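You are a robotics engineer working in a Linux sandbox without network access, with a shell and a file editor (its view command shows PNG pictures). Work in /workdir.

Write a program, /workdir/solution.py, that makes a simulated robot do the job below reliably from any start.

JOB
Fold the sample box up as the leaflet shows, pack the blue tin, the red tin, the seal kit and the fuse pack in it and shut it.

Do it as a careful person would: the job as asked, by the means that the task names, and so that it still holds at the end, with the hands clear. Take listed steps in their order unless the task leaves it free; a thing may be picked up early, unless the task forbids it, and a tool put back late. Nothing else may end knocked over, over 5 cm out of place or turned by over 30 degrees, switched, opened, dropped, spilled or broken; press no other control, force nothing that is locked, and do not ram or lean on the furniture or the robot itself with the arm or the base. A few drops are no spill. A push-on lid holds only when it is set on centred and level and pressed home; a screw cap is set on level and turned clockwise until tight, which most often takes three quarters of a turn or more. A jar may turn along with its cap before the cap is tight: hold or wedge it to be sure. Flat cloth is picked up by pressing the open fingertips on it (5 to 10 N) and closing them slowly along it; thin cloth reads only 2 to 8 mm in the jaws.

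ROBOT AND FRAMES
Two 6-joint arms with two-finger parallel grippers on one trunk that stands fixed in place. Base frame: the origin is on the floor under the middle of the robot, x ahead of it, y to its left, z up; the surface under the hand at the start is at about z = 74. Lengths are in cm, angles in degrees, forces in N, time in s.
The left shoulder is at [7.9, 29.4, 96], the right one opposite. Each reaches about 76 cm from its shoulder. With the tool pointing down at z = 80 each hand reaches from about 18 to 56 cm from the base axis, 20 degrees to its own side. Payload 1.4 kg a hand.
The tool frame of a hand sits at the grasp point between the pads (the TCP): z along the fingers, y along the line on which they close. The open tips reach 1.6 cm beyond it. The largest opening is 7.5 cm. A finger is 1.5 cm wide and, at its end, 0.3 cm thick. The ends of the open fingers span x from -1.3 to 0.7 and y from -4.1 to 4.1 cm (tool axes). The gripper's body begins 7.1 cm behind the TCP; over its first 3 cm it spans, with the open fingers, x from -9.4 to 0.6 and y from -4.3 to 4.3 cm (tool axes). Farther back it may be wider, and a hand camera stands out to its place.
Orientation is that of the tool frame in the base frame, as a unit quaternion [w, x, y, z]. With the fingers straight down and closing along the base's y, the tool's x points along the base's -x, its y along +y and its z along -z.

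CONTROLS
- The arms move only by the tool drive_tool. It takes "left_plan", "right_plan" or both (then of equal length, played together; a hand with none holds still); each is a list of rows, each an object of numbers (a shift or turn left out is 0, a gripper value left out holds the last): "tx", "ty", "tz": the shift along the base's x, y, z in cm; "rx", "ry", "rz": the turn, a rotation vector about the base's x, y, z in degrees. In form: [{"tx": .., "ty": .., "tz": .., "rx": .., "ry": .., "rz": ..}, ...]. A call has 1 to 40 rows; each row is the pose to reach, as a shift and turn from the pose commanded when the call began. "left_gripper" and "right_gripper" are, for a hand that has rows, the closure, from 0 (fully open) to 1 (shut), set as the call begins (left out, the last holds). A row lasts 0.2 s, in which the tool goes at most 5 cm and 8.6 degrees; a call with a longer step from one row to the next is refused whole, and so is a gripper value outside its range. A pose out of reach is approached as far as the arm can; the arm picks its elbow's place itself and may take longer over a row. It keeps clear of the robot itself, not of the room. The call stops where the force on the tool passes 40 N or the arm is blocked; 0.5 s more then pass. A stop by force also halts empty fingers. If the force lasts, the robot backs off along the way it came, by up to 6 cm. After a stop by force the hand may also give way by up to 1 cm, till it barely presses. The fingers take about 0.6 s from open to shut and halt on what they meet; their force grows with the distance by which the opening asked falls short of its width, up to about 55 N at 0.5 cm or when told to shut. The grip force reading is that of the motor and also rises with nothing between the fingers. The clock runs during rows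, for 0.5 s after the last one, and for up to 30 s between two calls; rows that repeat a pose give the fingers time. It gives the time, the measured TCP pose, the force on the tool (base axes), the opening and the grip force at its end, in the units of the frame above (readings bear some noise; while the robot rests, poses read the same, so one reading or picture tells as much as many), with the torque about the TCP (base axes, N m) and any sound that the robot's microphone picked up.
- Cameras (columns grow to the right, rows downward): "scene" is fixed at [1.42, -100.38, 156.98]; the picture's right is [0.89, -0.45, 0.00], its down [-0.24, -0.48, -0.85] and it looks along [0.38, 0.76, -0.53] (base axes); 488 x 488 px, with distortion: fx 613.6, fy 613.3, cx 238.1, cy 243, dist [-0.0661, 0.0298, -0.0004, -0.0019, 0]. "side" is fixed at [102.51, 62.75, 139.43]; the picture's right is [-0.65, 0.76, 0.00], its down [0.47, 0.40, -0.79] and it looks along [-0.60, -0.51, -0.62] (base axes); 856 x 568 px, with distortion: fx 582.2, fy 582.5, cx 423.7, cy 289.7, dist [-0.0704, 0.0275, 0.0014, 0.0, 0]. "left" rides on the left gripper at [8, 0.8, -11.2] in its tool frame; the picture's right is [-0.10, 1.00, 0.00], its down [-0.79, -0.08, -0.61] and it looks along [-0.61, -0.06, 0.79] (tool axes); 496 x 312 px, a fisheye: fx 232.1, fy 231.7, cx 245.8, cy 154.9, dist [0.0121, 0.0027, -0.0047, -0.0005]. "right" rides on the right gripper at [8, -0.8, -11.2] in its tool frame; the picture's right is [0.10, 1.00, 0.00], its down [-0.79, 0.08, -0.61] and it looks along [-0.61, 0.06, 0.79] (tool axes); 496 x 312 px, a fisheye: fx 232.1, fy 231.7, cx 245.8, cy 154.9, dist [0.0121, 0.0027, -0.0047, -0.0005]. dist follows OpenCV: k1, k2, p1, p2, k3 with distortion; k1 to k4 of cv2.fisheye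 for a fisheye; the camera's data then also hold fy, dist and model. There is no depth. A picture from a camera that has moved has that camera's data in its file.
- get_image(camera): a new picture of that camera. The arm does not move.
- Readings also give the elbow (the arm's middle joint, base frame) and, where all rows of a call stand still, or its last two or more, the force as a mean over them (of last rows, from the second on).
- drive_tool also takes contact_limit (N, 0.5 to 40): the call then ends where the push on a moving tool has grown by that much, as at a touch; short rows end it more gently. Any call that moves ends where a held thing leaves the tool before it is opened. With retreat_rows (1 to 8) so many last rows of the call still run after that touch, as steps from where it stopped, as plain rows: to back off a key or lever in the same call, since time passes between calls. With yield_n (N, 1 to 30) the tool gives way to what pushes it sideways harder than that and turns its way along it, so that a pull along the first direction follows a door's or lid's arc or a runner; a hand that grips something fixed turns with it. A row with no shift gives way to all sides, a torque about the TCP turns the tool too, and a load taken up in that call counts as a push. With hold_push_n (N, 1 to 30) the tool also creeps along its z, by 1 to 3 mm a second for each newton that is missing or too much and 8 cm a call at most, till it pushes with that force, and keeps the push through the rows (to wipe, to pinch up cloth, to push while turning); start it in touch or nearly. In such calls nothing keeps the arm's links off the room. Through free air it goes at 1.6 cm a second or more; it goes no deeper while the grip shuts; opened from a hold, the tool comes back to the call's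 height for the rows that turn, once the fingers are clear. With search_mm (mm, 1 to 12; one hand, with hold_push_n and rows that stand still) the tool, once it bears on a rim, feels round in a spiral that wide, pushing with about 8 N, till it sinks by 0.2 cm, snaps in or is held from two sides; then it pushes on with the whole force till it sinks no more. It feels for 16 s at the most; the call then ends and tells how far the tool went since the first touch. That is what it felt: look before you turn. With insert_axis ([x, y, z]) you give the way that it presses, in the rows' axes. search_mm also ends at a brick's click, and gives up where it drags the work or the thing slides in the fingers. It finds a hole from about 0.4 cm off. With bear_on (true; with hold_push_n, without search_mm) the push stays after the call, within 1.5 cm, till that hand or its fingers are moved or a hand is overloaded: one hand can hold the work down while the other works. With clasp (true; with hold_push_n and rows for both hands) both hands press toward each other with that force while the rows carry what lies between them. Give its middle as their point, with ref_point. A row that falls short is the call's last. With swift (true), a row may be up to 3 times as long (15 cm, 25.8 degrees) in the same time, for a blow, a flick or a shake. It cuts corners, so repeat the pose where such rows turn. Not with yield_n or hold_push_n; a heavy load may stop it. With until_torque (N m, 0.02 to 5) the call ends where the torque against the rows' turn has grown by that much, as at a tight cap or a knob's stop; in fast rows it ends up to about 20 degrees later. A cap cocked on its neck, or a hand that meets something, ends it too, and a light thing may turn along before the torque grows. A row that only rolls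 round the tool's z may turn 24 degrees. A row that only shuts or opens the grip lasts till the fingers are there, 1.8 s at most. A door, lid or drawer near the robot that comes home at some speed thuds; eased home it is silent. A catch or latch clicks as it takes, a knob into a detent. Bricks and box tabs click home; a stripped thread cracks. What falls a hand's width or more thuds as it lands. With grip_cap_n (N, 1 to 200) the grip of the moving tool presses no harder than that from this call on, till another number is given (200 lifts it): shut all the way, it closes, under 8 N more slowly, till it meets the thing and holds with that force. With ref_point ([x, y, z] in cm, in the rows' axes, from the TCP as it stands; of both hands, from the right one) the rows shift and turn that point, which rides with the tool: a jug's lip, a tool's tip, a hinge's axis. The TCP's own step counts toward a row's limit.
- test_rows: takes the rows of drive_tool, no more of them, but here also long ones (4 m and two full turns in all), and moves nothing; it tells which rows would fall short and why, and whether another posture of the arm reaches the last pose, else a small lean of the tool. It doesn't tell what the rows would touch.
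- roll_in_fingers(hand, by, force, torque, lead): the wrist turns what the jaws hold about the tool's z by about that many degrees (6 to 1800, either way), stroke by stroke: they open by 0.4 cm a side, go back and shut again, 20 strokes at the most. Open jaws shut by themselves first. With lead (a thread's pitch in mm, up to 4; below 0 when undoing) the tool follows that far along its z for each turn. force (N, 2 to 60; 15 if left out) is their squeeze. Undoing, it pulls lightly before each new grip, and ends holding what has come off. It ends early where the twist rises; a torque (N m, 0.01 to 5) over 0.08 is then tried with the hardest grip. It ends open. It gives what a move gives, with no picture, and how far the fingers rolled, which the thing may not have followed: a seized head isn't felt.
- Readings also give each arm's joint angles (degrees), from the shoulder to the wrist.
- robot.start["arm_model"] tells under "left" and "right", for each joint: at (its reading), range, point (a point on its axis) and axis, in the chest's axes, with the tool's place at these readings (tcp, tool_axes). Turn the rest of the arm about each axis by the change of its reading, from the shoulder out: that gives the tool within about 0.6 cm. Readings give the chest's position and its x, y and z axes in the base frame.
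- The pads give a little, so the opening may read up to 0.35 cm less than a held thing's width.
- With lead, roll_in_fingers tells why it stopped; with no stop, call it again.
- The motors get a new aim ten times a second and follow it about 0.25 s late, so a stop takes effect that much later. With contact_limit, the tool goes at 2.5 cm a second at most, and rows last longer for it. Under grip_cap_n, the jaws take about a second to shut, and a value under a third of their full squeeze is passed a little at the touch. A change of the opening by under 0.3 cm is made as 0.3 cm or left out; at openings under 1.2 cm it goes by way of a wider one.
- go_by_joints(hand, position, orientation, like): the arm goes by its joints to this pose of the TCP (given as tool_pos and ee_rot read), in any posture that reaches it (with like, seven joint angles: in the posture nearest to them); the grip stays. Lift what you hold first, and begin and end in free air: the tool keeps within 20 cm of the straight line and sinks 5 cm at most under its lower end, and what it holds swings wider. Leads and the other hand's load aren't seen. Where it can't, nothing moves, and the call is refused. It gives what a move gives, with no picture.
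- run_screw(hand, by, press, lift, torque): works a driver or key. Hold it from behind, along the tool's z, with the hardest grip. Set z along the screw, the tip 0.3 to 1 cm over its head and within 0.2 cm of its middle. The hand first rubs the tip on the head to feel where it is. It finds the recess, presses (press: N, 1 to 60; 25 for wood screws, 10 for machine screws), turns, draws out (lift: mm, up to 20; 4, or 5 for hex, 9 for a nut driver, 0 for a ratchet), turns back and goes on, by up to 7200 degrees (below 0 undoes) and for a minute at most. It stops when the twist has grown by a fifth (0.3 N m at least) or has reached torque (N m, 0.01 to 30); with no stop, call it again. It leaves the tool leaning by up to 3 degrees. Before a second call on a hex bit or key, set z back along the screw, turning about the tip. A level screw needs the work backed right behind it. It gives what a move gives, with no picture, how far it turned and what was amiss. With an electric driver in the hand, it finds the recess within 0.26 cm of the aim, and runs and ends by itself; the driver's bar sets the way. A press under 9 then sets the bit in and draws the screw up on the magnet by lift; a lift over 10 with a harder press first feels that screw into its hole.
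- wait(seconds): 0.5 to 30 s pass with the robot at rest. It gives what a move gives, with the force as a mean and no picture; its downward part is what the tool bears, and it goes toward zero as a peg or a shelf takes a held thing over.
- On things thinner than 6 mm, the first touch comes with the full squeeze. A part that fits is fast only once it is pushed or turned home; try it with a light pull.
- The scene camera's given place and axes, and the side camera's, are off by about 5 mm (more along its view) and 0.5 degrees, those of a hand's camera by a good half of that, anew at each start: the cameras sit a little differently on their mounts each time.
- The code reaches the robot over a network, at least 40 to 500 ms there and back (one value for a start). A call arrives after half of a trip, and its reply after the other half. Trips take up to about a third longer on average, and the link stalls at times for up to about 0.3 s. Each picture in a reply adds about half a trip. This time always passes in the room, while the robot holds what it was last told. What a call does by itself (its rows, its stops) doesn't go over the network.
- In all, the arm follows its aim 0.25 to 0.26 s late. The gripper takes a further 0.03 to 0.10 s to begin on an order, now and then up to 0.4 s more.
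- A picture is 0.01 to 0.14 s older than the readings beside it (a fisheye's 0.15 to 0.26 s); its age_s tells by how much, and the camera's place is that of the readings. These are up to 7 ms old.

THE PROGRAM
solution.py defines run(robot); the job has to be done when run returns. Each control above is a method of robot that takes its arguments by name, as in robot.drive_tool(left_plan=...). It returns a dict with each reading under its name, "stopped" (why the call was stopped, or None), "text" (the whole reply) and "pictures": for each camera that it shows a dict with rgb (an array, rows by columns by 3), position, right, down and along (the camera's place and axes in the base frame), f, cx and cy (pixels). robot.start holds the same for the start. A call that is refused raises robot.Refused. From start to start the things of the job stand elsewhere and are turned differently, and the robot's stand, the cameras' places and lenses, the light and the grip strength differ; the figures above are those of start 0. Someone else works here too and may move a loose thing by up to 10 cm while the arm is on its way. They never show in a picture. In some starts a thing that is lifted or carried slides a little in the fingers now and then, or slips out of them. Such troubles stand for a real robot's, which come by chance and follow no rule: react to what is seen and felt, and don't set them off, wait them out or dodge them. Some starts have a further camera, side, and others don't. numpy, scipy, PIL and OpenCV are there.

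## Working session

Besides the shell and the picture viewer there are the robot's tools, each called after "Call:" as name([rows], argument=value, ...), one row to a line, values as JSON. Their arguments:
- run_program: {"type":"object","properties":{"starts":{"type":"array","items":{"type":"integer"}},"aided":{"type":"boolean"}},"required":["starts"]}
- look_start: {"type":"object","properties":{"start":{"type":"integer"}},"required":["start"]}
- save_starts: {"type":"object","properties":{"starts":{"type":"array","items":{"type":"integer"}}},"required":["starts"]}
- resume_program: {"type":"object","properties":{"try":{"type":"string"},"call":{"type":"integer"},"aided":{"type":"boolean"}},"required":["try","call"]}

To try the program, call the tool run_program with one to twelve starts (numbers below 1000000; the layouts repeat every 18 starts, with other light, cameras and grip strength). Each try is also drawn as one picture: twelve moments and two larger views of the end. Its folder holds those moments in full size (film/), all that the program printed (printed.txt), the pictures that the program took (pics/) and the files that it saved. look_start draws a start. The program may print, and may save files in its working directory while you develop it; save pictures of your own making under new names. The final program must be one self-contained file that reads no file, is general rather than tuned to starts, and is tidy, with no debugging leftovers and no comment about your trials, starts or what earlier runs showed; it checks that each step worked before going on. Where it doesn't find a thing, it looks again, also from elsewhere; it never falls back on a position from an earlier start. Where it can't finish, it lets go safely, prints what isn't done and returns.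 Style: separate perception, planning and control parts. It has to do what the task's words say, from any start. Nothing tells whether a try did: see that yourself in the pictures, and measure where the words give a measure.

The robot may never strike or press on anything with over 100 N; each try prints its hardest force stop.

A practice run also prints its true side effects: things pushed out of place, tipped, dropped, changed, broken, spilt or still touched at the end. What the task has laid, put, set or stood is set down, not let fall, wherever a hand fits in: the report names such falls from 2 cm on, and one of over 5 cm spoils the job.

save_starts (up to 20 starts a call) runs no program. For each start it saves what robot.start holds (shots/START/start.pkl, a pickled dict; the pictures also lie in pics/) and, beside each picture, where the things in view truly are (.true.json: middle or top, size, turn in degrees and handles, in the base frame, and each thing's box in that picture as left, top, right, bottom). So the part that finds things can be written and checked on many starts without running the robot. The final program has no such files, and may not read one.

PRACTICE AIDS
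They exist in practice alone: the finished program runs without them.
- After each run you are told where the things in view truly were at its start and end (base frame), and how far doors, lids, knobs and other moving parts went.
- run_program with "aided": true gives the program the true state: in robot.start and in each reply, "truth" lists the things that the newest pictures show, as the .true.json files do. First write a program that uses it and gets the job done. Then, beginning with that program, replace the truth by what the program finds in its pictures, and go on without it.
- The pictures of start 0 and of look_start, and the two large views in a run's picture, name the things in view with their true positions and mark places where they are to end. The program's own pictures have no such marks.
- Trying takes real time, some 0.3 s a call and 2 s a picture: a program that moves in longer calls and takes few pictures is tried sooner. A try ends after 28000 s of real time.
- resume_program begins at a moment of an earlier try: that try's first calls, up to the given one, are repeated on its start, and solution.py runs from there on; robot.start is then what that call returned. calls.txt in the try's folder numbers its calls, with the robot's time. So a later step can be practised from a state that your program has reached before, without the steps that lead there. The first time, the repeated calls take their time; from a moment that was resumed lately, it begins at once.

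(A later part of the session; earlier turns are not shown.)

```bash
cd /workdir; head -c 29000 src/5_steps.py
```

```text
# =============================================================================
# The job
# =============================================================================
# --- getting to know the place -----------------------------------------------

# Poses for looking at the blank: shift from its base in x and to the arm's side, height, yaw, roll and pitch.
LOOKOUTS = ((-1, 6, 90, -10, 0, 0), (0, 4, 88, -80, -15, 0), (2, 5, 86, 10, -20, 0), (4, 2, 90, -30, 0, -15),
            (0, -2, 87, 15, 12, 5))


def locate_blank(place):
    for arm in place.arms:
        place.park(arm)
    views = [place.view(name, (0.6, 0.5)) for name in place.fixed] + [place.view(arm, (1, 3)) for arm in place.arms]
    fit = find_blank(views)
    if fit.support < 0.4:
        raise Trouble('the flat box is not found')
    place.box = fit.box


def sight_blank(place, arm):
    """An arm's views of the flat blank from several poses."""
    box, sightings = place.box, []
    for x, y, z, yaw, roll, pitch in LOOKOUTS:
        axes = turn(vec(roll * arm.side, pitch, 0)) @ turn(Z * yaw * arm.side) @ DOWN
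        wanted = Way(vec(min(box['x'], 42) + x, box['y'] + 6 * box.mirror + y * arm.side, z), axes)
        ways = [wanted.toward(Way(vec(38, 18 * arm.side, 87), axes), share) for share in np.linspace(0, 1, 12)]
        place.travel(arm, next((way for way in ways if arm.reaches(way, margin=6)), ways[-1]), OPEN)
        view = View(place.rig.picture(arm.hand), (1, 3))
        fit = fit_camera(box, view)
        if fit.support > 0.6:
            sightings.append(Sighting(arm.read(), view.position, fit, fit_mount(view, *arm.read()[:2])))
    place.park(arm)
    if len(sightings) < 3:
        raise Trouble(f'the {arm.hand} hand does not see the flat box well')
    return sightings


def calibrate(place):
    """Find the blank, and learn from it how far the arms and the cameras are off."""
    locate_blank(place)
    sightings = [sight_blank(place, arm) for arm in place.arms]
    errors, place.box, misfit = fit_arms([arm.chain for arm in place.arms], sightings, place.box)
    if misfit > 2.5:
        raise Trouble('the views of the flat box do not agree')
    for arm, (offsets, mount) in zip(place.arms, errors):
        arm.chain.offsets, arm.mount = offsets, mount
        arm.way = arm.chain.actual(arm.command)
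    views = [View(place.rig.picture(name), (0.6, 0.5)) for name in place.fixed]
    place.fixed = dict(zip(place.fixed, refine_box(place.box, views, {}).moves))


def sweep_views(place):
    """Views of the whole table."""
    views = []
    for arm in place.arms:
        place.travel(arm, Way(vec(42, 36 * arm.side, 93), tool_axes(lean(22, X), -X)), OPEN)
        views.append(place.view(arm))
        place.park(arm)
        views.append(place.view(arm))
    return views + [place.view(name) for name in place.fixed]


def take_stock(place):
    views = sweep_views(place)
    found = {name: find_thing(name, views, place.box) for name in THINGS}
    place.things = {name: thing for name, thing in found.items() if thing}
    place.top, place.edge = find_table(views, place.box, place.things.values())
    place.furniture = np.vstack([place.furniture[:1], find_furniture(place.top)])


# --- moving the things -------------------------------------------------------

def find_again(place, name):
    """Look all over the table for a thing."""
    place.things.pop(name, None)
    thing = find_thing(name, sweep_views(place), place.box)
    if thing is None:
        raise Trouble(f'the {name} is not found')
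    place.things[name] = thing


def look_closely(place, arm, name):
    """Find a thing from a hand that hovers over where it was; tells whether it is still there."""
    before = place.things[name]
    thing = find_thing(name, [place.view(arm)], place.box, near=before)
    if thing is None:
        find_again(place, name)
        return False
    place.things[name] = thing = thing.but(yaw=before['yaw'] + wrap(2 * (thing['yaw'] - before['yaw'])) / 2)
    return norm(thing.foot - before.foot) < 2 and (thing.kind.round or abs(thing['yaw'] - before['yaw']) < 15)


def choose_grip(place, name, upright=False):
    thing, best = place.things[name], None
    rooms = {arm: place.room(arm, without=name) for arm in place.arms}
    for cost, grip in grips(thing, sorted(place.arms, key=lambda arm: -arm.side * thing['y'])[:1]):
        if (upright and cost) or (best and cost > best[0]):
            break
        spare = usable(grip.arm, holding_way(thing.foot, grip.heading, grip.slant), rooms[grip.arm], OPEN)
        if spare > 0.5 and (best is None or cost + 3 * max(0, 4 - spare) < best[0]):
            best = cost + 3 * max(0, 4 - spare), grip


def pick(place, name, upright=False):
    """Take a thing up. Gives the grip, or None if no grip of the kind asked for reaches it."""
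    for _ in range(5):
        if name not in place.things:
            find_again(place, name)
        grip, before = choose_grip(place, name, upright), place.things[name]
        if grip is None:
            return None
        arm = grip.arm
        place.travel(arm, holding_way(before.foot, grip.heading, grip.slant).backed(6), OPEN, 14)
        if not look_closely(place, arm, name):
            continue
        thing = place.things[name]
        grip = grip._replace(heading=grip.heading + (0 if thing.kind.round else thing['yaw'] - before['yaw']))
        way = holding_way(thing.foot, grip.heading, grip.slant)
        arm.move(way.backed(3), way, step=1.5)
        arm.grip(0, rows=6, cap=14)
        if abs(arm.gap - grip.width) < 0.7:
            arm.holding = grip
            arm.move(way.shifted(Z * 2), way.backed(4).shifted(Z * 2), step=2)
            return grip
        arm.grip(OPEN)
        arm.move(way.backed(6))
    raise Trouble(f'the {name} cannot be taken')


def set_down(place, arm, foot, heading):
    grip = arm.holding
    way, thing = holding_way(foot, heading, grip.slant), place.things[grip.name]
    arm.move(way.shifted(Z * 1.5), step=2)
    arm.move(way.shifted(-Z * 0.4), step=0.6)
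    arm.grip(min(OPEN, arm.gap + 1.2), rows=3)
    arm.holding = None
    place.things[grip.name] = thing.but(x=foot[0], y=foot[1], z=foot[2], yaw=thing['yaw'] + heading - grip.heading)
    arm.move(way.backed(3), way.backed(7), step=2)


def set_aside(place, arm, taken):
    """Set what an arm holds down on a spot that is easy to reach and lies outside the cells that are taken."""
    grip, shoulder, room = arm.holding, arm.chain.joints[0], place.room(arm)
    thing = place.things[grip.name]
    others = [other for other in place.things.values() if other is not thing]
    for foot in free_spots(thing, others, place.top & (taken == 0), shoulder):
        heading = grip.heading + atan(*(foot - shoulder)[1::-1]) - atan(*(thing.foot - shoulder)[1::-1])
        way = holding_way(foot, heading, grip.slant)
        if usable(arm, way, room, OPEN) > 1.5:
            place.travel(arm, way.shifted(Z * 4))
            return set_down(place, arm, foot, heading)
    raise Trouble(f'there is no room for the {grip.name}')


def put_aside(place, name, taken):
    grip = pick(place, name)
    if grip is None:
        raise Trouble(f'the {name} is out of reach')
    set_aside(place, grip.arm, taken)


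def make_room(place):
    """Move the things aside that lie where the box is folded."""
    swept = swept_cells(place.box)
    for name, thing in list(place.things.items()):
        if sample(distance_to(swept), on_grid(thing.corners())).min() < 2:
            put_aside(place, name, swept)
    for arm in place.arms:
        place.park(arm)


def pack(place, name):
    grip = pick(place, name, upright=True)
    if grip is None:
        put_aside(place, name, cells_under(place.box.outlines()))
        grip = pick(place, name, upright=True)
    if grip is None:
        raise Trouble(f'the {name} is out of reach')
    arm, thing = grip.arm, place.things[name]
    others = [place.things[other] for other in place.packed]

    def slot(box):
        for foot, heading in slots(box, thing, others, arm):
            if arm.reaches(holding_way(foot, heading), holding_way(foot, heading).shifted(Z * 7)):
                return foot, heading
        raise Trouble(f'no place in the box is free for the {name}')

    place.approach(arm, lambda box: holding_way(*slot(box)).shifted(Z * 7))
    arm.move(holding_way(*slot(place.box)).shifted(Z * 7))
    set_down(place, arm, *slot(place.box))
    place.view(arm)
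    place.packed.append(name)
    place.park(arm)


# --- folding -----------------------------------------------------------------

def slide_blank(place, station):
    """Slide the box to a place, under two hands that press on its base and on its lid."""
    arms = {place.front: (-7, 20), place.back: (22, -20)}
    goal = place.box.placed(*station)

    def way(box, arm, z, press=0, pull=NONE):
        v, slant = arms[arm]
        tip, push = goal.local(box.world(vec(along[arm], v, z))), pull @ goal.frame()[0] - Z * press
        return aim(goal, tip, lean(slant, V), -U, push=push)

    def both(ways_for, step):
        place.rig.play({arm: arm.rows(ways_for(arm), step) for arm in arms})

    def pulling(arm, path):
        pulls = [6 * unit(way(b, arm, 0).position - way(a, arm, 0).position) for a, b in zip(path, path[1:])]
        return [way(box, arm, CARD, 12, pull) for box, pull in zip(path, pulls[:1] + pulls)]

    for _ in range(5):
        if place.box.distance(goal) < 1.4:
            return
        farthest = 1 if place.box['far side'] > 20 else 7
        along = {arm: np.clip(38 - (place.box.world(V * v)[0] + goal.world(V * v)[0]) / 2, -7, farthest)
                 for arm, (v, _) in arms.items()}
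        place.travel(place.back, way(place.box, place.back, 7), 0, 15)
        place.approach(place.front, lambda box: way(box, place.front, 7), 0, 15, helpers=[place.back])
        if norm(place.back.way.tip - way(place.box, place.back, 7).tip) > 3:
            continue
        path = slide_path(place.box, goal)
        both(lambda arm: [way(path[0], arm, 1.5), way(path[0], arm, CARD, 12)], 2)
        ways = {arm: pulling(arm, path) for arm in arms}
        ends = {arm: arm.pose().tip + ways[arm][-1].tip - ways[arm][0].tip for arm in arms}
        count = int(place.box.distance(goal) / 3) + 2
        place.rig.play({arm: arm.rows([a.toward(b, (i + 1) / count) for a, b in zip([arm.way] + ways[arm], ways[arm])
                                       for i in range(count)]) for arm in arms})
        for _ in range(3):
            lags = {arm: (ends[arm] - arm.pose().tip) * (1, 1, 0) for arm in arms}
            if max(map(norm, lags.values())) > 0.3:
                both(lambda arm: [arm.way.shifted(lags[arm] / max(1, norm(lags[arm]) / 1.5))], 0.5)
        both(lambda arm: [way(goal, arm, CARD, 6), way(goal, arm, 3), way(goal, arm, 7)], 2)
        place.box = goal
        place.look(place.front, place.back)
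    if place.box.distance(goal) > 2.5:
        raise Trouble('the box does not slide to its place')


def bite(place, edge, angle):
    """Raise a panel further; from about 20 degrees on, fold it right over so that its crease takes a set."""
    arm, plan = place.front, Bite(place.box, edge, angle)
    cap = 12 if angle < 20 else 18
    rock = next((rock for rock in range(26 if angle < 8 else 36, 14, -2)
                 if arm.reaches(plan.rocked(rock, 6), plan.rocked(rock, 3))), 16)
    arm.move(plan.way(height=6), plan.way(height=1.2), gap=plan.gap)
    arm.move(plan.way(), plan.way(press=plan.PRESS, moment=-0.5), step=1.5); st('press', arm, ['x'])
    if angle < 45:
        arm.grip(plan.span - 2, cap=cap); st('squeeze', arm, ['x'])
    gap = arm.gap
    arm.move(*[plan.rocked(r, gap - 0.02 * r) for r in np.linspace(0, rock, 5)[1:]], gap=gap - 1.6, cap=cap, spin=8.2)
    folded = (plan.depth * sin(166) + CARD) / sin(166 - rock)
    while angle > 18 and arm.gap > folded + 0.3:
        gap = arm.gap
        next_gap = max(folded, gap - 1.3)
        arm.move(plan.rocked(rock, next_gap), plan.rocked(rock, next_gap), gap=next_gap - 0.1, cap=cap + 2, step=0.5)
        if gap - arm.gap < 0.25:
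            break
    st(f'rock {rock} fold {folded:.1f}', arm, ['far side', 'near side', 'top', 'inner']); place.rig.wait(4)
    over = arm.gap < folded + 1
    arm.move(plan.way(10, press=3), gap=plan.gap)
    arm.move(plan.way(height=2), plan.way(height=8))
    return over


def brace_way(box, v, toward, z=CARD, press=0, slant=25):
    """Shut fingers that hold the box down, with the hand leaning out of the other's way."""
    return aim(box, vec(0, v, z), lean(slant, toward), -toward, push=-Z * press)


def brace(place, arm, v, toward, press, slant=25):
    if arm.way.force.any():
        return
    place.approach(arm, lambda box: brace_way(box, v, toward, 8, 0, slant), 0, 15)
    arm.move(brace_way(place.box, v, toward, 1.2, 0, slant), brace_way(place.box, v, toward, CARD, press, slant), step=2)


def unbrace(arm):
    arm.move(arm.pose(), arm.pose().shifted(Z * 8))


def raise_side(place, side):
    name, folds = side + ' side', 0
    station = FOR_FRONT
    if side == 'near':
        station = (max(FOR_NEAR_SIDE[0], place.edge + 16.5) if place.edge < 25.7 else 38.5, *FOR_NEAR_SIDE[1:])
    for count in range(10):
        if place.box.distance(place.box.placed(*station)) > (3 if count else 1.4):
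            slide_blank(place, station)
        watch = brace_way(place.box.placed(*station), 22, -V, 13)
        if norm(place.back.way.tip - watch.tip) > 1:
            place.travel(place.back, watch, 0, 15)
        place.approach(place.front, lambda box: Bite(box, EDGES[name], box[name]).way(height=8), OPEN,
                       helpers=[place.back], creases=[name], doubt=15 if count else 6)
        angle = place.box[name]
        if folds and angle > (83.5, 81, 78, 74)[min(folds, 4) - 1]:
            return
        over = bite(place, EDGES[name], angle)
        folds += over
        place.expect({name: max(angle, 78) if over else angle + 13})
    raise Trouble(f'the {name} does not stay up')


def fold_ear(place, arm, side, end):
    name, inward, out = f'{side} {end} ear', -U * SIDES[side], V * ENDS[end]

    def way(box, angle, height=0, off=0, moment=0):
        along = out * cos(angle) + inward * sin(angle)
        tip = out * EAR_CREASE - inward * (HALF_WIDTH + off) + along * (5.2 if side == 'far' else 3.7) + Z * (2.9 + height)
        return aim(box, tip, -Z, along * SIDES[side], twist=np.cross(out, inward) * moment)

    def start(box):
        return next((a for a in (0, 8, 16, 24) if arm.reaches(way(box, box[name] + a), margin=3)), 32) + box[name]

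    off = 2.9 * cos(place.box[side + ' side'])
    place.approach(arm, lambda box: way(box, start(box), 5, off), 5)
    box, angle = place.box, start(place.box)
    arm.move(way(box, angle, 3, off), way(box, angle, 0, off), step=2)
    arm.move(way(box, angle, 0, off / 2), *3 * [way(box, angle)], gap=0, cap=30)
    if not 0.08 < arm.gap < 0.7:
        raise Trouble(f'the {name} is not between the fingers')
    arm.move(*[way(box, a, moment=0.08) for a in (45, 75, 105, 135, 163, 163) if a > angle])
    held = arm.gap > 0.08
    arm.move(way(box, 125), way(box, 88))
    arm.grip(2.5)
    arm.move(way(box, 88, 5))
    place.expect({name: 85})
    if not held:
        place.look(arm, creases=[name], doubt=30)
        raise Trouble(f'the {name} slipped out of the fingers')


def fold_ears(place, end):
    arm, holder = (place.front, place.back)[::-ENDS[end]]
    if place.box.distance(place.box.placed(*FOR_FRONT)) > 2.5:
        slide_blank(place, FOR_FRONT)
    place.travel(arm, brace_way(place.box, 20 * ENDS[end], -V * ENDS[end], 11))
    brace(place, holder, -16.5 * ENDS[end], V * ENDS[end], 15)
    for side in SIDES:
        if place.box[f'{side} {end} ear'] < 70:
            fold_ear(place, arm, side, end)
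    unbrace(holder)


def raise_front(place):
    """Lift the end of the front flap, get a finger under it and push the front wall up."""
    arm, flap = place.front, ['front', 'top', 'inner']

    def lifted():
        return place.box.outlines()[list(PANELS).index('inner')][:, 2].max() - TABLE

    def under(v, z, push=(0, 0)):
        return astride(place.box, v, z, 45, -3.7, push)

    def arc(angle, radius):
        return under(-HALF_DEPTH - radius * cos(angle) - 0.25 * sin(angle), 0.15 + radius * sin(angle) - 0.25 * cos(angle),
                     vec(sin(angle), cos(angle) / 2) * 22 / radius)

    place.travel(place.back, brace_way(place.box, 22, -V, 13), 0, 15)
    for count in range(5):
        place.approach(arm, lambda box: Bite(box, EDGES['inner'], 0).way(height=8), OPEN, creases=flap, doubt=8)
        if lifted() > 1.05:
            break
        bite(place, EDGES['inner'], 0)
        place.expect({'inner': place.box['inner'] + 5, 'top': place.box['top'] + 3})
    place.travel(arm, under(-22, 5), 7.4, 30)
    brace(place, place.back, 4.5, -V, 20, 33)
    arm.move(under(-21, 0.2, (0, -2)), under(-18.3, 0.2, (1, -2)), step=1.5)
    arm.move(arc(15, 8.7), arc(30, 8.3), step=1)
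    arm.move(arc(50, 6.5), arc(70, 4.6), arc(88, 4.4), step=1.5)
    place.rig.wait(4)
    arm.move(arc(60, 4.4), under(-17, 3), under(-19, 8), under(-19, 8))
    place.expect({'front': 50})
    place.look(arm, creases=flap, doubt=14)
    if place.box['front'] < 30:
        raise Trouble('the front wall does not stay up')


def roll_front(place):
    """Sweep the top and the inner wall over the ears and squeeze the inner wall against the front wall."""
    arm = place.front

    def lead(v, z, slant, gap, push=(0, 0)):
        return astride(place.box, v, z, slant, gap / 2, push)

    if place.box['front'] < 30:
        raise_front(place)
    place.approach(arm, lambda box: astride(box, -17, 8, 35, 2.25), 4.5)
    brace(place, place.back, 4.5, -V, 20, 33)
    arm.move(lead(-13, 6, 35, 4.5), lead(-10, 7.1, 25, 4.5, (4, 0)), step=1.5)
    arm.move(*[lead(-HALF_DEPTH + 2.2 * sin(b) - 0.45 * cos(b), 5.07 + 2.2 * cos(b) + 0.15 * sin(b), 25 - 0.15 * b, 4.5,
                    vec(cos(b), -sin(b)) * (10 + 0.03 * b)) for b in (0, 0, 25, 25, 50, 50)], step=0.7)
    for v, z, push in ((-8.1, 5.9, (3, -12)), (-8.6, 5.3, (1, -15)), (-8.8, 5.2, (0, -19))):
        arm.move(lead(v, z, 12, 6, push), gap=6, step=1)
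    place.rig.wait(5)
    arm.move(lead(-7, 5.2, 10, 4.5, (3, -8)), gap=4.5, step=1)
    for v, z, slant, gap, push in ((-6.3, 3.8, 8, 3.6, (0, -12)), (-6.3, 2.4, 0, 3.3, (2, -12)), (-6.5, 1.3, 0, 3, (3, -8))):
        arm.move(lead(v, z, slant, gap, push), gap=gap, step=0.6, spin=4)
    arm.move(lead(-8.4, 1.3, 0, 1, (3, -8)), gap=0, cap=30, step=0.5, spin=3)
    arm.grip(0)
    arm.grip(0, cap=60)
    place.expect({'front': 90, 'top': 75, 'inner': 105, **{side + ' side': 88 for side in SIDES}})
    if not 0.5 < arm.gap < 1.4:
        raise Trouble('the inner wall does not lie against the front wall')


def click_home(place):
    """Push the inner wall down until its tabs click into their slots."""
    arm = place.front

    def pinch(z, down=0):
        return astride(place.box, FRONT_RIDGE, z, push=(0, -down))

    if arm.gap > 2:
        place.approach(arm, lambda box: front_way(box, z=10), 3)
        brace(place, place.back, 4.5, -V, 20, 33)
        arm.move(pinch(6), pinch(1.6), step=2)
    for cap in (22, 30, 16, 40, 22):
        if place.rig.clicks >= 2:
            break
        arm.move(arm.pose(), gap=1.8)
        arm.move(pinch(1.6))
        arm.grip(0, rows=6, cap=cap)
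        for down in (20, 30):
            arm.move(pinch(1.1, down), step=0.5); st(f'{cap} {down}', arm, ['front', 'top', 'inner'])
        arm.move(pinch(1.4, 3))
    arm.move(arm.pose(), gap=2.2)
    arm.move(pinch(8))
    unbrace(place.back)
    if place.rig.clicks < 2:
        raise Trouble('the tabs do not click home')


def front_way(box, push=0, z=2.0):
    """The hand that holds the tray by its front wall."""
    return astride(box, FRONT_RIDGE, z, push=(0, -push))


def take_tray(place):
    arm = place.front
    if arm.gap < 1.4 and norm(arm.way.tip - front_way(place.box).tip) < 2:
        return
    place.approach(arm, lambda box: front_way(box, z=10), 3)
    arm.move(front_way(place.box, z=6), front_way(place.box), step=2)
    arm.grip(0, rows=3, cap=50)
    if not 0.5 < arm.gap < 1.4:
        raise Trouble('the front wall is not between the fingers')


def shift_tray(place, station):
    take_tray(place)
    goal = place.box.placed(*station)
    place.front.move(front_way(place.box, z=2.2), front_way(goal, z=2.2), front_way(goal), step=1.5, spin=3)
    place.box = goal


def lid_lookout(box):
    return aim(box, vec(-3, 33, 20), lean(25, -V), V)


def raise_lid(place):
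    """Tip the tray to get a finger under the lid, and swing the lid and the back wall up."""
    arm, holder = place.back, place.front

    def under(v, z, push=(0, 0)):
        return astride(place.box, v, z, -45, 3.7, push, u=0)

    def arc(angle, radius):
        return under(HALF_DEPTH + radius * cos(angle), 0.15 + radius * sin(angle), slope(angle)[1][1:])

    place.park(arm)
    shift_tray(place, FOR_LID)
    place.travel(arm, under(41, 8), 7.4)
    place.look(holder, arm)
    holder.move(front_way(place.box.but(tilt=14)), spin=3)
    arm.move(under(41, 4), under(38, 2), under(33, 3), step=2)
    holder.move(front_way(place.box, 12), spin=3)
    arm.move(arc(25, 24), arc(45, 23.5), arc(70, 23), arc(88, 23), arc(101, 23), step=2)
    place.rig.wait(4)
    arm.move(arc(80, 23), arc(60, 23), arc(35, 24), arc(35, 29), arc(45, 31), step=3)
    place.expect({'back': 36})
    place.look(arm, holder, creases=['back', 'lid'])
    if place.box['back'] < 22:
        raise Trouble('the back wall does not stay up')


def crease_over(place, name, way_for, peak):
    """Pinch a panel of the lid and fold it over; way_for(angle, back, moment) gives the hand's way."""
    arm, angle = place.back, place.box[name]
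    arm.move(way_for(angle, 3), way_for(angle), step=2)
    arm.grip(0, rows=4, cap=50)
    if not 0.08 < arm.gap < 0.7:
        raise Trouble(f'the {name} is not between the fingers')
    arm.move(*[way_for(a, 0, 0.2) for a in (*np.linspace(angle, peak, 7)[1:], peak)])
    place.rig.wait(3)
    rest = 0.645 * (peak - 13)
    arm.move(way_for((peak + rest) / 2, 0, 0.1), way_for(rest))
    arm.grip(2.5)
    arm.move(way_for(rest, 4))
    place.expect({name: rest - 2})


def bend_wing(place, side):
    name, out, tilt = side + ' wing', U * SIDES[side], {'far': 10, 'near': 28}[side]
    arm, holder = place.back, place.front

    def way(angle, back=0, moment=0):
        box = place.box
        along, inner = slope(box['back'] + box['lid'])
        across = out * cos(angle) + inner * sin(angle)
        tip = on_lid(box['back'], box['back'] + box['lid'], 13.2 + back, -CARD / 2) + out * WING_CREASE + across * 2.4
        return aim(box, tip, -along, -across, twist=np.cross(out, inner) * moment)

    shift_tray(place, FOR_WINGS)
    place.travel(arm, aim(place.box, vec(2 * SIDES[side], 39, 20), lean(35, -V), V), 6)
    holder.move(front_way(place.box.but(tilt=tilt), 4), spin=4)
    place.expect({'tilt': 0.92 * tilt, 'back': place.box['back'] + 0.07 * tilt})
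    place.travel(arm, way(place.box[name], 6), 6)
    place.look(arm, holder, creases=['back', name], doubt=6)
    crease_over(place, name, way, 144)
    place.travel(arm, aim(place.box.but(tilt=0), vec(2 * SIDES[side], 39, 20), lean(35, -V), V))
    holder.move(front_way(place.box.but(tilt=0)), spin=4)
    place.expect({'tilt': 0})
    place.look(arm, holder, creases=['back', name])
    if place.box[name] < 65:
        raise Trouble(f'the {name} does not stay bent')


def bend_flap(place):
    arm, holder = place.back, place.front

    def way(angle, back=0, moment=0):
        box = place.box
        rise = box['back'] + (20 - box['back']) * np.clip((angle - 15) / 85, 0, 1) * (moment > 0)
        across = slope(rise + box['lid'] + angle)[0]
        tip = on_lid(rise, rise + box['lid'], LID, -CARD / 2) + U + across * (1.4 + back)
        return aim(box, tip, -across, -U, twist=U * moment)

    shift_tray(place, FOR_PACKING)
    holder.move(front_way(place.box, 12))
    place.travel(arm, way(place.box['flap'], 7), 6)
    place.look(arm, holder, creases=['back', 'flap'], doubt=6)
    crease_over(place, 'flap', way, 100)
    arm.move(way(place.box['flap'], 8))
    place.look(arm, holder, creases=['back', 'flap'])
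    if place.box['flap'] < 40:
        raise Trouble('the flap does not stay bent')
    holder.move(front_way(place.box))
    holder.grip(2.5)
    holder.move(front_way(place.box, z=9))
    for arm in place.arms:
        place.park(arm)


def crease_lid(place):
    """Swing the lid nearly shut once, so that its crease takes a set."""
    arm, holder = place.back, place.front

    def stop(box, v, z):
        return astride(box, v, z, 45, u=0)

    def pushing(back, lid, along=15.3, off=0, push=1.2):
        return astride(place.box, *on_lid(back, lid, along, off)[1:], -45, 3.7, slope(lid)[1][1:] * push, u=0)

    place.approach(holder, lambda box: stop(box, -13, 7), 0, 45, creases=['back', 'lid'], doubt=6)
    holder.move(stop(place.box, -9.6, 2.5))
    back, lid = place.box['back'], place.box['back'] + place.box['lid']
    place.travel(arm, pushing(back, lid, 24, 0, 0), 7.4)
    arm.move(pushing(back, lid, 21, 3, 0), pushing(back, lid, 15.3, 2.5, 0), step=2)
    arm.move(pushing(45, 48), pushing(60, 68), pushing(78, 90), step=2)
    arm.move(*[pushing(84, lid) for lid in (110, 130, 145, 158)], step=1.2)
    place.rig.wait(3)
    arm.move(pushing(80, 140), pushing(70, 115), pushing(55, 90), pushing(42, 70, 15.3, 2), step=2)
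    arm.move(arm.way.shifted(place.box.frame()[0] @ vec(0, 10, 3)))
    place.expect({'back': 37, 'lid': 32})
    place.look(holder, arm, creases=['back', 'lid'])
    if place.box['lid'] < 15:
        raise Trouble('the lid takes no crease')


def shut_lid(place):
    """One hand brings the lid down while the other's shut fingers steer the flap in behind the front wall."""
    arm, guide = place.back, place.front

    def astride_lid(back, lid, push=3.5, slant=40, off=0):
        return astride(place.box, *on_lid(back, lid, 6, off)[1:], -slant, -3.7, slope(lid)[1][1:] * push, u=0)

    def horn(v, z, push=(0, 0), slant=-8):
        return astride(place.box, v, z, slant, 0, push, u=0)

    back, lid = place.box['back'], place.box['back'] + place.box['lid']
    place.travel(guide, astride(place.box, -13, 7, 45, u=0), 0, 45)
    guide.move(astride(place.box, -9.6, 2.5, 45, u=0))
    place.travel(arm, astride_lid(back, lid, 0, 55, 6), 7.4)
    arm.move(astride_lid(back, lid, 0, 55, 2))
    arm.move(astride_lid(back, lid, 0, 55), astride_lid(60, 110, slant=48), astride_lid(75, 135), astride_lid(90, 153), step=1.5)
    guide.move(horn(-13.5, 6.3))
    for v, push, slant in ((-10.5, (2, 0), -8), (-9.4, (4, -1), -8), (-7.3, (8, -1), -2)):
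        guide.move(horn(v, 6.3, push, slant), step=0.7)
    for lid, push in ((162, 8), (168, 13), (174, 19)):
        arm.move(astride_lid(90, lid, push), step=0.5)
    guide.move(horn(-10, 7.5))
    arm.move(astride_lid(90, 180, 20), step=0.7)
    guide.move(horn(-6.5, 9, slant=30), horn(-6.5, 5.2, (0, -10), 30), step=1.5)
    place.rig.wait(8)
    arm.move(astride_lid(85, 180, 0, off=4).shifted(place.box.frame()[0] @ V * 2))
    guide.move(horn(-7.5, 9, slant=30), horn(-12, 12, slant=30), step=1)
    arm.move(arm.way.shifted(place.box.frame()[0] @ vec(0, 8, 5)))
    place.expect({'back': 88, 'lid': 93, 'flap': 86, 'far wing': 88, 'near wing': 88})
    place.look(guide, arm, creases=['back', 'lid'])
    for arm in place.arms:
        place.park(arm)
    if place.box['back'] + place.box['lid'] < 175:
        raise Trouble('the lid does not stay shut')


# --- the whole job -----------------------------------------------------------

def release(place, arm):
    """Free a hand gently and draw it back."""
    if arm.holding and arm.gap < 2:
        place.things.pop(arm.holding.name)
        arm.holding = None
    if arm.holding:
        set_aside(place, arm, cells_under(place.box.outlines()))
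    if arm is place.front and place.box and place.box['tilt']:
        place.expect({'tilt': 0})
        arm.move(front_way(place.box), spin=4)
    pose = arm.pose()
    if place.room(arm).clearance(arm.balls()) < 2:
        arm.move(pose, gap=min(OPEN, arm.gap + 2) if arm.gap > 0.08 else None)
        backs = [way for way in (pose.backed(7), pose.shifted(Z * 7), pose.backed(4)) if arm.reaches(way)]
        arm.move(*backs[:1] or [pose], step=2)


def let_go(place):
    """Get both hands out of the way, as far as that can be done."""
    for action in (release, Workplace.park):
        for arm in (place.back, place.front):
            try:
                action(place, arm)
            except Trouble as trouble:
                print(f'the {arm.hand} hand is not clear yet: {trouble}')


Step = namedtuple('Step', 'name action arguments creases', defaul
```

```bash
cd /workdir; tail -c +29001 src/5_steps.py
```

```text
ts=((), ()))
FRONT, LID_CREASES = ['front', 'top', 'inner'], ['back', 'lid']
STEPS = [Step('find the box', calibrate),
         Step('find the things', take_stock),
         Step('make room', make_room),
         *[Step(f'raise the {side} side', raise_side, [side], [f'{side} side']) for side in ('near', 'far')],
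         *[Step(f'fold the {end} ears in', fold_ears, [end], [f'{side} {end} ear' for side in SIDES]) for end in ENDS],
         Step('raise the front wall', raise_front, [], FRONT),
         Step('roll the front wall over', roll_front, [], FRONT),
         Step('lock the tabs', click_home),
         Step('raise the lid', raise_lid, [], LID_CREASES),
         *[Step(f'bend the {side} wing', bend_wing, [side], ['back', f'{side} wing']) for side in SIDES],
         Step('bend the flap', bend_flap, [], ['back', 'flap']),
         *[Step(f'pack the {name}', pack, [name]) for name in THINGS],
         Step('crease the lid', crease_lid, [], LID_CREASES),
         Step('shut the lid', shut_lid, [], LID_CREASES)]


def attempt(place, step, tries=4):
    """Do a step; after a trouble let go, look what state the box is in and try again. Tells whether it is done."""
    for count in range(tries):
        try:
            if count and place.top is not None:
                place.look(*place.arms, creases=step.creases, doubt=30)
            step.action(place, *step.arguments)
            return True
        except (Trouble, place.rig.robot.Refused) as trouble:
            print(f'{step.name}: {trouble}')
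            let_go(place)
    return False


def run(robot):
    place = Workplace(robot)
    for index, step in enumerate(STEPS):
        if not attempt(place, step):
            print('Not done:', ', '.join(step.name for step in STEPS[index:]))
            return
    print('The box is folded, packed and shut.')
```

```bash
cd /workdir; cat src/2_perception.py
```

```text
# =============================================================================
# Perception
# =============================================================================

class View:
    """A picture with its camera, and what each pixel seems to show.

    slack tells how far the camera's place (cm) and direction (degrees) may be off.
    """

    def __init__(self, picture, slack):
        self.lens = {key: picture[key] for key in ('f', 'fy', 'cx', 'cy', 'dist', 'model')}
        self.position = np.array(picture['position'], float)
        self.axes = np.array([picture[key] for key in ('right', 'down', 'along')], float).T
        self.slack = np.repeat(slack, 3)
        rgb = cv2.GaussianBlur(picture['rgb'].astype(np.float32), (0, 0), 0.7)
        red, green, blue = np.log(rgb + 8).transpose(2, 0, 1)
        warmth, greenness, value = red - blue, green - (red + blue) / 2, rgb.max(2)
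        bluish = (abs(warmth + 0.33) < 0.2) & (abs(greenness - 0.02) < 0.06) & (value > 80)
        table = [np.median(a[bluish]) for a in (warmth, greenness, value)] if bluish.sum() > 1500 else (-0.3, 0.02, 170)
        self.warmth, self.greenness, self.value = warmth - table[0], greenness - table[1], value / table[2]
        self.lit = self.value > 0.4
        self.table = self.lit & (abs(self.warmth) < 0.2) & (abs(self.greenness) < 0.06)
        self.card = self.lit & (self.warmth > 0.5) & (abs(self.greenness - 0.05) < 0.11)
        self.contrast = (rgb[..., 0] - rgb[..., 2]) / table[2]
        self.card_votes = (1.3 * self.card - 0.7 * self.table - 0.3 * self.lit).astype(np.float32)[::2, ::2].copy()

    def moved(self, step):
        view = copy.copy(self)
        view.position, view.axes = self.position + step[:3], turn(step[3:]) @ self.axes
        return view

    def project(self, points):
        x, y, z = np.moveaxis((points - self.position) @ self.axes, -1, 0)
        k = self.lens['dist']
        if self.lens['model'] == 'fisheye':
            r = np.hypot(x, y) + 1e-9
            angle = np.arctan2(r, z)
            a2 = np.minimum(angle ** 2, 2.2)
            scale = angle * (1 + a2 * (k[0] + a2 * (k[1] + a2 * (k[2] + a2 * k[3])))) / r
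            a, b = x * scale, y * scale
        else:
            x, y = x / np.maximum(z, 1), y / np.maximum(z, 1)
            r2 = x * x + y * y
            scale = 1 + r2 * (k[0] + r2 * (k[1] + r2 * k[4]))
            a = x * scale + 2 * k[2] * x * y + k[3] * (r2 + 2 * x * x)
            b = y * scale + k[2] * (r2 + 2 * y * y) + 2 * k[3] * x * y
        return np.clip(np.stack([self.lens['f'] * a + self.lens['cx'], self.lens['fy'] * b + self.lens['cy']], -1), -9e3, 9e3)

    def from_above(self, image, height):
        """An image of this view laid over the grid of the table, as if all it shows were at that height."""
        return sample(image, self.project(GRID + Z * height))

    def cover(self, outlines, scale=1):
        """The pixels that these outlines cover."""
        pixels = np.split(self.project(np.vstack(outlines)) / scale, np.cumsum([len(o) for o in outlines])[:-1])
        return paint(self.lit[::scale, ::scale].shape, pixels)

    def colour(self, name):
        """The pixels that have the colour of a thing."""
        warmth, greenness = self.warmth, self.greenness
        return (self.value > 0.3) & {
            'blue tin': (warmth + 2 * greenness < -0.27) & (warmth < -0.08),
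            'red tin': (warmth > 0.5) & (greenness < -0.1),
            'seal kit': (greenness > 0.13) & (warmth < 0.55) & (warmth + greenness > 0.25),
            'fuse pack': (warmth > 0.55) & (greenness > 0.02)}[name]


CELL = 0.5
GRID = np.stack(np.meshgrid(np.arange(8, 90, CELL), np.arange(-72, 72, CELL), [TABLE], indexing='ij'), -1)[:, :, 0]


def on_grid(points):
    """Column and row of places on the grid of the table."""
    return (np.asarray(points)[..., 1::-1] - GRID[0, 0, 1::-1]) / CELL


def sample(image, pixels):
    pixels = np.asarray(pixels, np.float32)
    flat = pixels if pixels.ndim == 3 else pixels.reshape(1, -1, 2)
    return cv2.remap(image.astype(np.float32), flat[..., 0], flat[..., 1], cv2.INTER_LINEAR).reshape(pixels.shape[:-1])


def paint(shape, polygons):
    mask = np.zeros(shape, np.uint8)
    for polygon in polygons:
        cv2.fillPoly(mask, [np.round(polygon * 16).astype(np.int32)], 1, shift=4)
    return mask


def cells_under(outlines):
    return paint(GRID.shape[:2], [on_grid(outline) for outline in outlines])


def distance_to(mask):
    """For each cell of the grid, how far the nearest cell of a mask is."""
    return cv2.distanceTransform(np.uint8(mask == 0), cv2.DIST_L2, 5) * CELL


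def climb(state, score, steps, halvings=3):
    """Pattern search for the state with the best score."""
    best = score(state)
    for level in range(halvings + 1):
        for _ in range(12):
            before = best
            for name, step in steps.items():
                for sign in (1, -1):
                    other = state.but({name: state[name] + sign * step / 2 ** level})
                    value = score(other)
                    if value > best:
                        state, best = other, value
                        break
            if best == before:
                break
    return state, best


# --- the box -----------------------------------------------------------------

Fit = namedtuple('Fit', 'box doubt moves information support')


def overlap(box, views):
    """How well the box covers the card in the views."""
    outlines = box.outlines()
    return sum(cv2.sumElems(view.card_votes * view.cover(outlines, 2))[0] for view in views)


def search_box(box, views, spread):
    """Coarse search for the place and for the angles that are in doubt; spread gives the doubt of each."""
    def score(other):
        return overlap(other, views) - 3 * sum(((other[name] - box[name]) / spread[name]) ** 2 for name in spread)

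    steps = {name: min(doubt, 4 if name in 'xy' else 8) for name, doubt in spread.items()}
    found = climb(box, score, {name: step for name, step in steps.items() if name not in CREASES}, 2)[0]
    for name in CREASES:
        if spread.get(name, 0) > 8:
            angles = box[name] + np.arange(-2.5 * spread[name], 2.5 * spread[name], 5)
            found = max([found] + [found.but({name: a}) for a in angles if -3 < a < 130], key=score)
    return climb(found, score, steps, 2)[0]


def _edges():
    points, directions, panels = [], [], []
    for index, panel in enumerate(PANELS.values()):
        p, d = along_outline(panel.outline, 0.7)
        middle = (p + np.roll(p, -1, 0)) / 2
        points, directions, panels = points + [middle], directions + [d], panels + [index] * len(p)
    return np.vstack(points), np.vstack(directions), np.array(panels)


EDGE_POINTS, EDGE_DIRECTIONS, EDGE_PANELS = _edges()
Matches = namedtuple('Matches', 'points panels normals pixels expected')


def place_points(box, points, panels):
    frames = box.panel_frames()
    axes, origins = np.array([f[0] for f in frames])[panels], np.array([f[1] for f in frames])[panels]
    return np.einsum('nij,nj->ni', axes, points) + origins


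def match_outline(box, view, reach):
    """For points on the box's outline in a view, the nearby pixels where the card really ends."""
    def pixels_of(points):
        return view.project(place_points(box, points, EDGE_PANELS))

    middle = pixels_of(EDGE_POINTS)
    normals = unit(pixels_of(EDGE_POINTS + 0.1 * EDGE_DIRECTIONS) - middle)[:, ::-1] * [1, -1]
    covered = view.cover(box.outlines())
    ahead, behind = (sample(covered, middle + normals * side * 2.5) for side in (1, -1))
    normals *= np.where(ahead < behind, 1, -1)[:, None]
    face = np.sign(((pixels_of(EDGE_POINTS + Z * CARD / 2) - middle) * normals).sum(1))
    points = EDGE_POINTS + Z * CARD / 2 * face[:, None]
    pixels = pixels_of(points)
    free = (abs(ahead - behind) > 0.9) & (sample(covered, pixels + 5 * normals) < 0.1)
    keep = free & (sample(view.lit, pixels + 3 * normals) > 0.9) & (sample(view.lit, pixels - 3 * normals) > 0.9)
    points, panels, normals, pixels = points[keep], EDGE_PANELS[keep], normals[keep], pixels[keep]
    if not keep.any():
        return Matches(points, panels, normals, pixels, 0)
    offsets = np.arange(-reach - 3, reach + 3.1, 0.5)
    line = pixels[:, None] + normals[:, None] * offsets[:, None]
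    contrast, card, lit = (sample(image, line) for image in (view.contrast, view.card, view.lit))
    drop = contrast[:, 4:-8] - contrast[:, 8:-4]
    drop *= (card[:, :-12] > 0.5) & (card[:, 12:] < 0.5) & (lit[:, 12:] > 0.9) & (lit[:, 9:-3] > 0.9)
    best = np.clip((drop / (1 + 0.5 * (offsets[6:-6] / reach) ** 2)).argmax(1), 1, drop.shape[1] - 2)
    before, peak, after = (drop[np.arange(len(best)), best + i] for i in (-1, 0, 1))
    good = (peak > 0.08) & (peak >= np.maximum(before, after))
    shift = offsets[6:-6][best] + 0.25 * (before - after) / np.minimum(before - 2 * peak + after, -1e-6)
    return Matches(points[good], panels[good], normals[good], (pixels + normals * shift[:, None])[good], len(good))


def refine_box(box, views, spread, expected=None, reaches=(8, 5, 3, 3)):
    """Fit the box's outline to the views, letting each camera move within its slack."""
    names, count = list(spread), len(spread)
    stiffness = np.concatenate([list(spread.values())] + [view.slack for view in views]) ** -2.0
    prior = np.r_[[(expected or box)[name] for name in names], np.zeros(6 * len(views))]
    state = np.r_[[box[name] for name in names], np.zeros(6 * len(views))]

    def unpack(state):
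        return box.but(zip(names, state)), [v.moved(m) for v, m in zip(views, state[count:].reshape(-1, 6))]

    def misses(state):
        guess, cameras = unpack(state)
        return np.concatenate([((view.project(place_points(guess, m.points, m.panels)) - m.pixels) * m.normals).sum(1)
                               for view, m in zip(cameras, matches)])

    for reach in reaches:
        guess, cameras = unpack(state)
        matches = [match_outline(guess, view, reach) for view in cameras]
        miss = misses(state)
        slope = np.stack([(misses(state + 0.02 * e) - miss) / 0.02 for e in np.eye(len(state))], 1)
        for _ in range(4):
            weight = 0.5 / (1 + (miss * 4 / reach) ** 2)
            information = slope.T @ (slope * weight[:, None])
            step = np.linalg.solve(information + np.diag(stiffness), slope.T @ (weight * miss) + stiffness * (state - prior))
            state, miss = state - step, miss - slope @ step
    doubt = dict(zip(names, np.sqrt(np.diag(np.linalg.inv(information + np.diag(stiffness))))))
    support = (abs(miss) < 1.5).sum() / max(40, sum(m.expected for m in matches))
    return Fit(unpack(state)[0], doubt, state[count:].reshape(-1, 6), information, support)


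def fit_box(box, views, spread):
    return refine_box(search_box(box, views, spread), views, spread, box)


def fit_camera(box, view):
    """How the camera of a view has to move so that the flat blank lies where it is seen."""
    seen, _ = climb(box, lambda other: overlap(other, [view]), {'x': 2, 'y': 2, 'yaw': 3}, 2)
    spin = vec(0, 0, box['yaw'] - seen['yaw'])
    shift = box.world(NONE) + turn(spin) @ (view.position - seen.world(NONE)) - view.position
    loose = view.moved(np.r_[shift, spin])
    loose.slack = np.repeat((2.0, 6.0), 3)
    fit = refine_box(box, [loose], {}, reaches=(20, 14, 9, 6, 4, 3, 3))
    total = turn_of(turn(fit.moves[0, 3:]) @ turn(spin))
    return fit._replace(moves=np.r_[shift + fit.moves[0, :3], total])


FINGER_EDGES = [((0.5, 4.1, 1.12), (0, 1, 0.2)), ((0.5, 4.185, 0.72), (0, 1, 0.2)), ((0.5, 4.295, 0.12), (0, 1, 0.2)),
                ((0.5, 4.4, -0.48), (0, 1, 0.2)), ((0.5, 4.53, -1), (0, 1, 0.25)), ((0.05, 3.8, 1.43), (0, -1, 0.25)),
                ((-0.67, 3.8, 1.19), (0, -1, 0.2)), ((-1.17, 3.8, 0.69), (0, -1, 0.15))] + 3 * [((0.5, 3.94, 1.58), (0, 0, 1))]


def fit_mount(view, position, axes):
    """How far a hand's camera sits from its given place (tool axes), from the outline of the open fingers."""
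    edges = np.array([np.array(edge) * [1, side, 1] for side in (1, -1) for edge in FINGER_EDGES]) @ axes.T
    points = edges[:, 0] + position
    brightness = np.clip(view.value, 0.28, 0.72)
    pixels = view.project(points)
    normals = unit(view.project(points + 0.05 * edges[:, 1]) - pixels)
    slopes = np.stack([(view.project(points - 0.01 * axis) - pixels) / 0.01 for axis in axes.T], -1)
    shifts = np.mgrid[-0.9:0.91:0.06, -0.9:0.91:0.06, -0.9:0.91:0.06].reshape(3, -1).T
    moved = pixels + np.einsum('pik,gk->gpi', slopes, shifts)
    shift = shifts[(sample(brightness, moved + 1.2 * normals) - sample(brightness, moved - 1.2 * normals)).sum(1).argmax()]
    offsets = np.arange(-3, 3.1, 0.25)
    for _ in range(3):
        line = view.project(points - axes @ shift)[:, None] + normals[:, None] * offsets[:, None]
        rise = np.clip(np.diff(sample(brightness, line)), 0, None) ** 2
        misses = rise @ (offsets[1:] - 0.125) / (rise.sum(1) + 1e-9)
        shift = shift + np.linalg.lstsq(np.einsum('pi,pik->pk', normals, slopes), misses, rcond=None)[0]
    return shift


def find_blank(views):
    """Where the flat blank lies, from views in which it may be anywhere."""
    votes = sum(view.from_above(1.0 * view.card - view.table - 0.3 * (view.lit & ~view.card), CARD) for view in views)
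    votes = np.clip(votes, -1, 1)
    best = None
    for yaw in range(0, 360, 4):
        shape = paint((161, 161), [o[:, 1::-1] / CELL + 80 for o in Box.flat(0, 0, yaw).outlines()])
        rim = cv2.dilate(shape, np.ones((7, 7))) - shape
        score = cv2.filter2D(votes, -1, shape.astype(np.float32) - rim, borderType=cv2.BORDER_CONSTANT)
        cell = np.unravel_index(score.argmax(), score.shape)
        if best is None or score[cell] > best[0]:
            best = score[cell], Box.flat(*GRID[cell][:2], yaw)
    spread = {'x': 3, 'y': 3, 'yaw': 6}
    middle = best[1].world(V * 7.8)
    about = Box.flat(*(2 * middle - best[1].world(NONE))[:2], best[1]['yaw'] + 180)
    return max((refine_box(box, views, spread, reaches=(20, 14, 9, 6, 4, 3)) for box in (best[1], about)),
               key=lambda fit: fit.support)


# --- the things and the table ------------------------------------------------

def thing_votes(view, name, box):
    """For each pixel, how much it speaks for a thing on the table and how much against."""
    beside_box = cv2.dilate(view.cover(box.outlines()), np.ones((5, 5))) == 0
    own = view.colour(name) & (beside_box | (name != 'fuse pack'))
    label = (view.value > 1) & (abs(view.warmth - 0.35) < 0.2) & ~own
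    return own, (own + 0.5 * label - (view.table & ~own)).astype(np.float32)


def disc(inner, outer):
    r = np.hypot(*np.mgrid[-14:15, -14:15]) * CELL
    kernel = ((r >= inner) & (r < outer)).astype(np.float32)
    return kernel / kernel.sum()


def spot_thing(name, views, box, near=None):
    """The likeliest place of a thing on the table, or None: a patch of its colour with table around it."""
    scores = []
    for view in views:
        own, votes = thing_votes(view, name, box)
        colour, body = (cv2.filter2D(view.from_above(a, 1.3), -1, disc(0, 2.7)) for a in (own, votes))
        table, more = (cv2.filter2D(view.from_above(a, 0.5), -1, disc(5, 7)) for a in (view.table, own))
        alone = np.clip(table * 2, 0, 1) * np.clip(1.3 - 8 * more, 0, 1)
        scores.append(np.clip(colour * 4, 0, 1) * np.clip(body, 0, 1) * alone + 0.5 * np.minimum(body + 0.5, 0))
    score = np.sum(scores, 0) * (abs(GRID[..., 1]) < 64)
    if near is not None:
        score *= norm(GRID[..., :2] - near.foot[:2]) < 14
    cell = np.unravel_index(score.argmax(), score.shape)
    return Thing(name=name, x=GRID[cell][0], y=GRID[cell][1], z=TABLE, yaw=0.0) if score[cell] > 0.25 else None


def fit_thing(thing, views, votes):
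    """Fit a thing's outline to votes in the views; gives it, and the share of its outline that they bear out."""
    def tally(other):
        total = area = 0
        for view, image in zip(views, votes):
            hull = cv2.convexHull(view.project(other.corners()).astype(np.float32))[:, 0]
            corner, size = hull.min(0) - 1, np.minimum(np.ptp(hull, axis=0) + 2, 200)
            fine = np.moveaxis(np.mgrid[:size[1]:0.5, :size[0]:0.5][::-1], 0, -1)
            inside = paint(fine.shape[:2], [(hull - corner) * 2]) > 0
            total, area = total + sample(image, fine + corner)[inside].sum(), area + inside.sum()
        return total, area

    steps = {'x': 0.8, 'y': 0.8} if thing.kind.round else {'x': 0.8, 'y': 0.8, 'yaw': 12}
    starts = [thing] if thing.kind.round else [thing.but(yaw=thing['yaw'] + a) for a in (0, 45, 90, 135)]
    found = max((climb(start, lambda other: tally(other)[0], steps) for start in starts), key=lambda f: f[1])[0]
    total, area = tally(found)
    return found, total / area


def find_thing(name, views, box, near=None):
    thing = spot_thing(name, views, box, near)
    if thing is None:
        return None
    return fit_thing(thing, views, [thing_votes(view, name, box)[1] for view in views])[0]


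def find_table(views, box, things):
    """The cells of the grid that are table top, with or without the box and the things on them."""
    bare = np.max([view.from_above(view.table, 0) for view in views], 0) > 0.5
    taken = cells_under(box.outlines())
    top = bare | (distance_to(taken) < 1.5)
    for thing in things:
        top |= norm(GRID[..., :2] - thing.foot[:2]) < thing.radius + 2
    top = cv2.morphologyEx(np.uint8(top), cv2.MORPH_CLOSE, np.ones((3, 3)))
    top = cv2.morphologyEx(top, cv2.MORPH_OPEN, np.ones((5, 5)))
    parts = cv2.connectedComponents(top)[1]
    top = parts == parts[tuple(np.int32(on_grid(box.world(NONE))[::-1]))]
    share = (bare & top).sum(1) / np.maximum(1, (distance_to(taken) > 1.5)[:, abs(GRID[0, :, 1]) < 45].sum(1))
    edge = GRID[np.argmax(share > 0.3), 0, 0]
    return top & (GRID[..., 0] >= edge), edge


def find_furniture(top):
    """Points that stand for whatever takes up the far part of the table."""
    depth = distance_to(top)
    taken = ((GRID[..., 0] > 54) & (depth > 0.9))[::3, ::3]
    cells, depth = GRID[::3, ::3][taken], depth[::3, ::3][taken]
    return np.vstack([cells[(depth > height / 12) & (depth < height / 12 + 5)] + Z * height for height in range(0, 32, 2)])
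```

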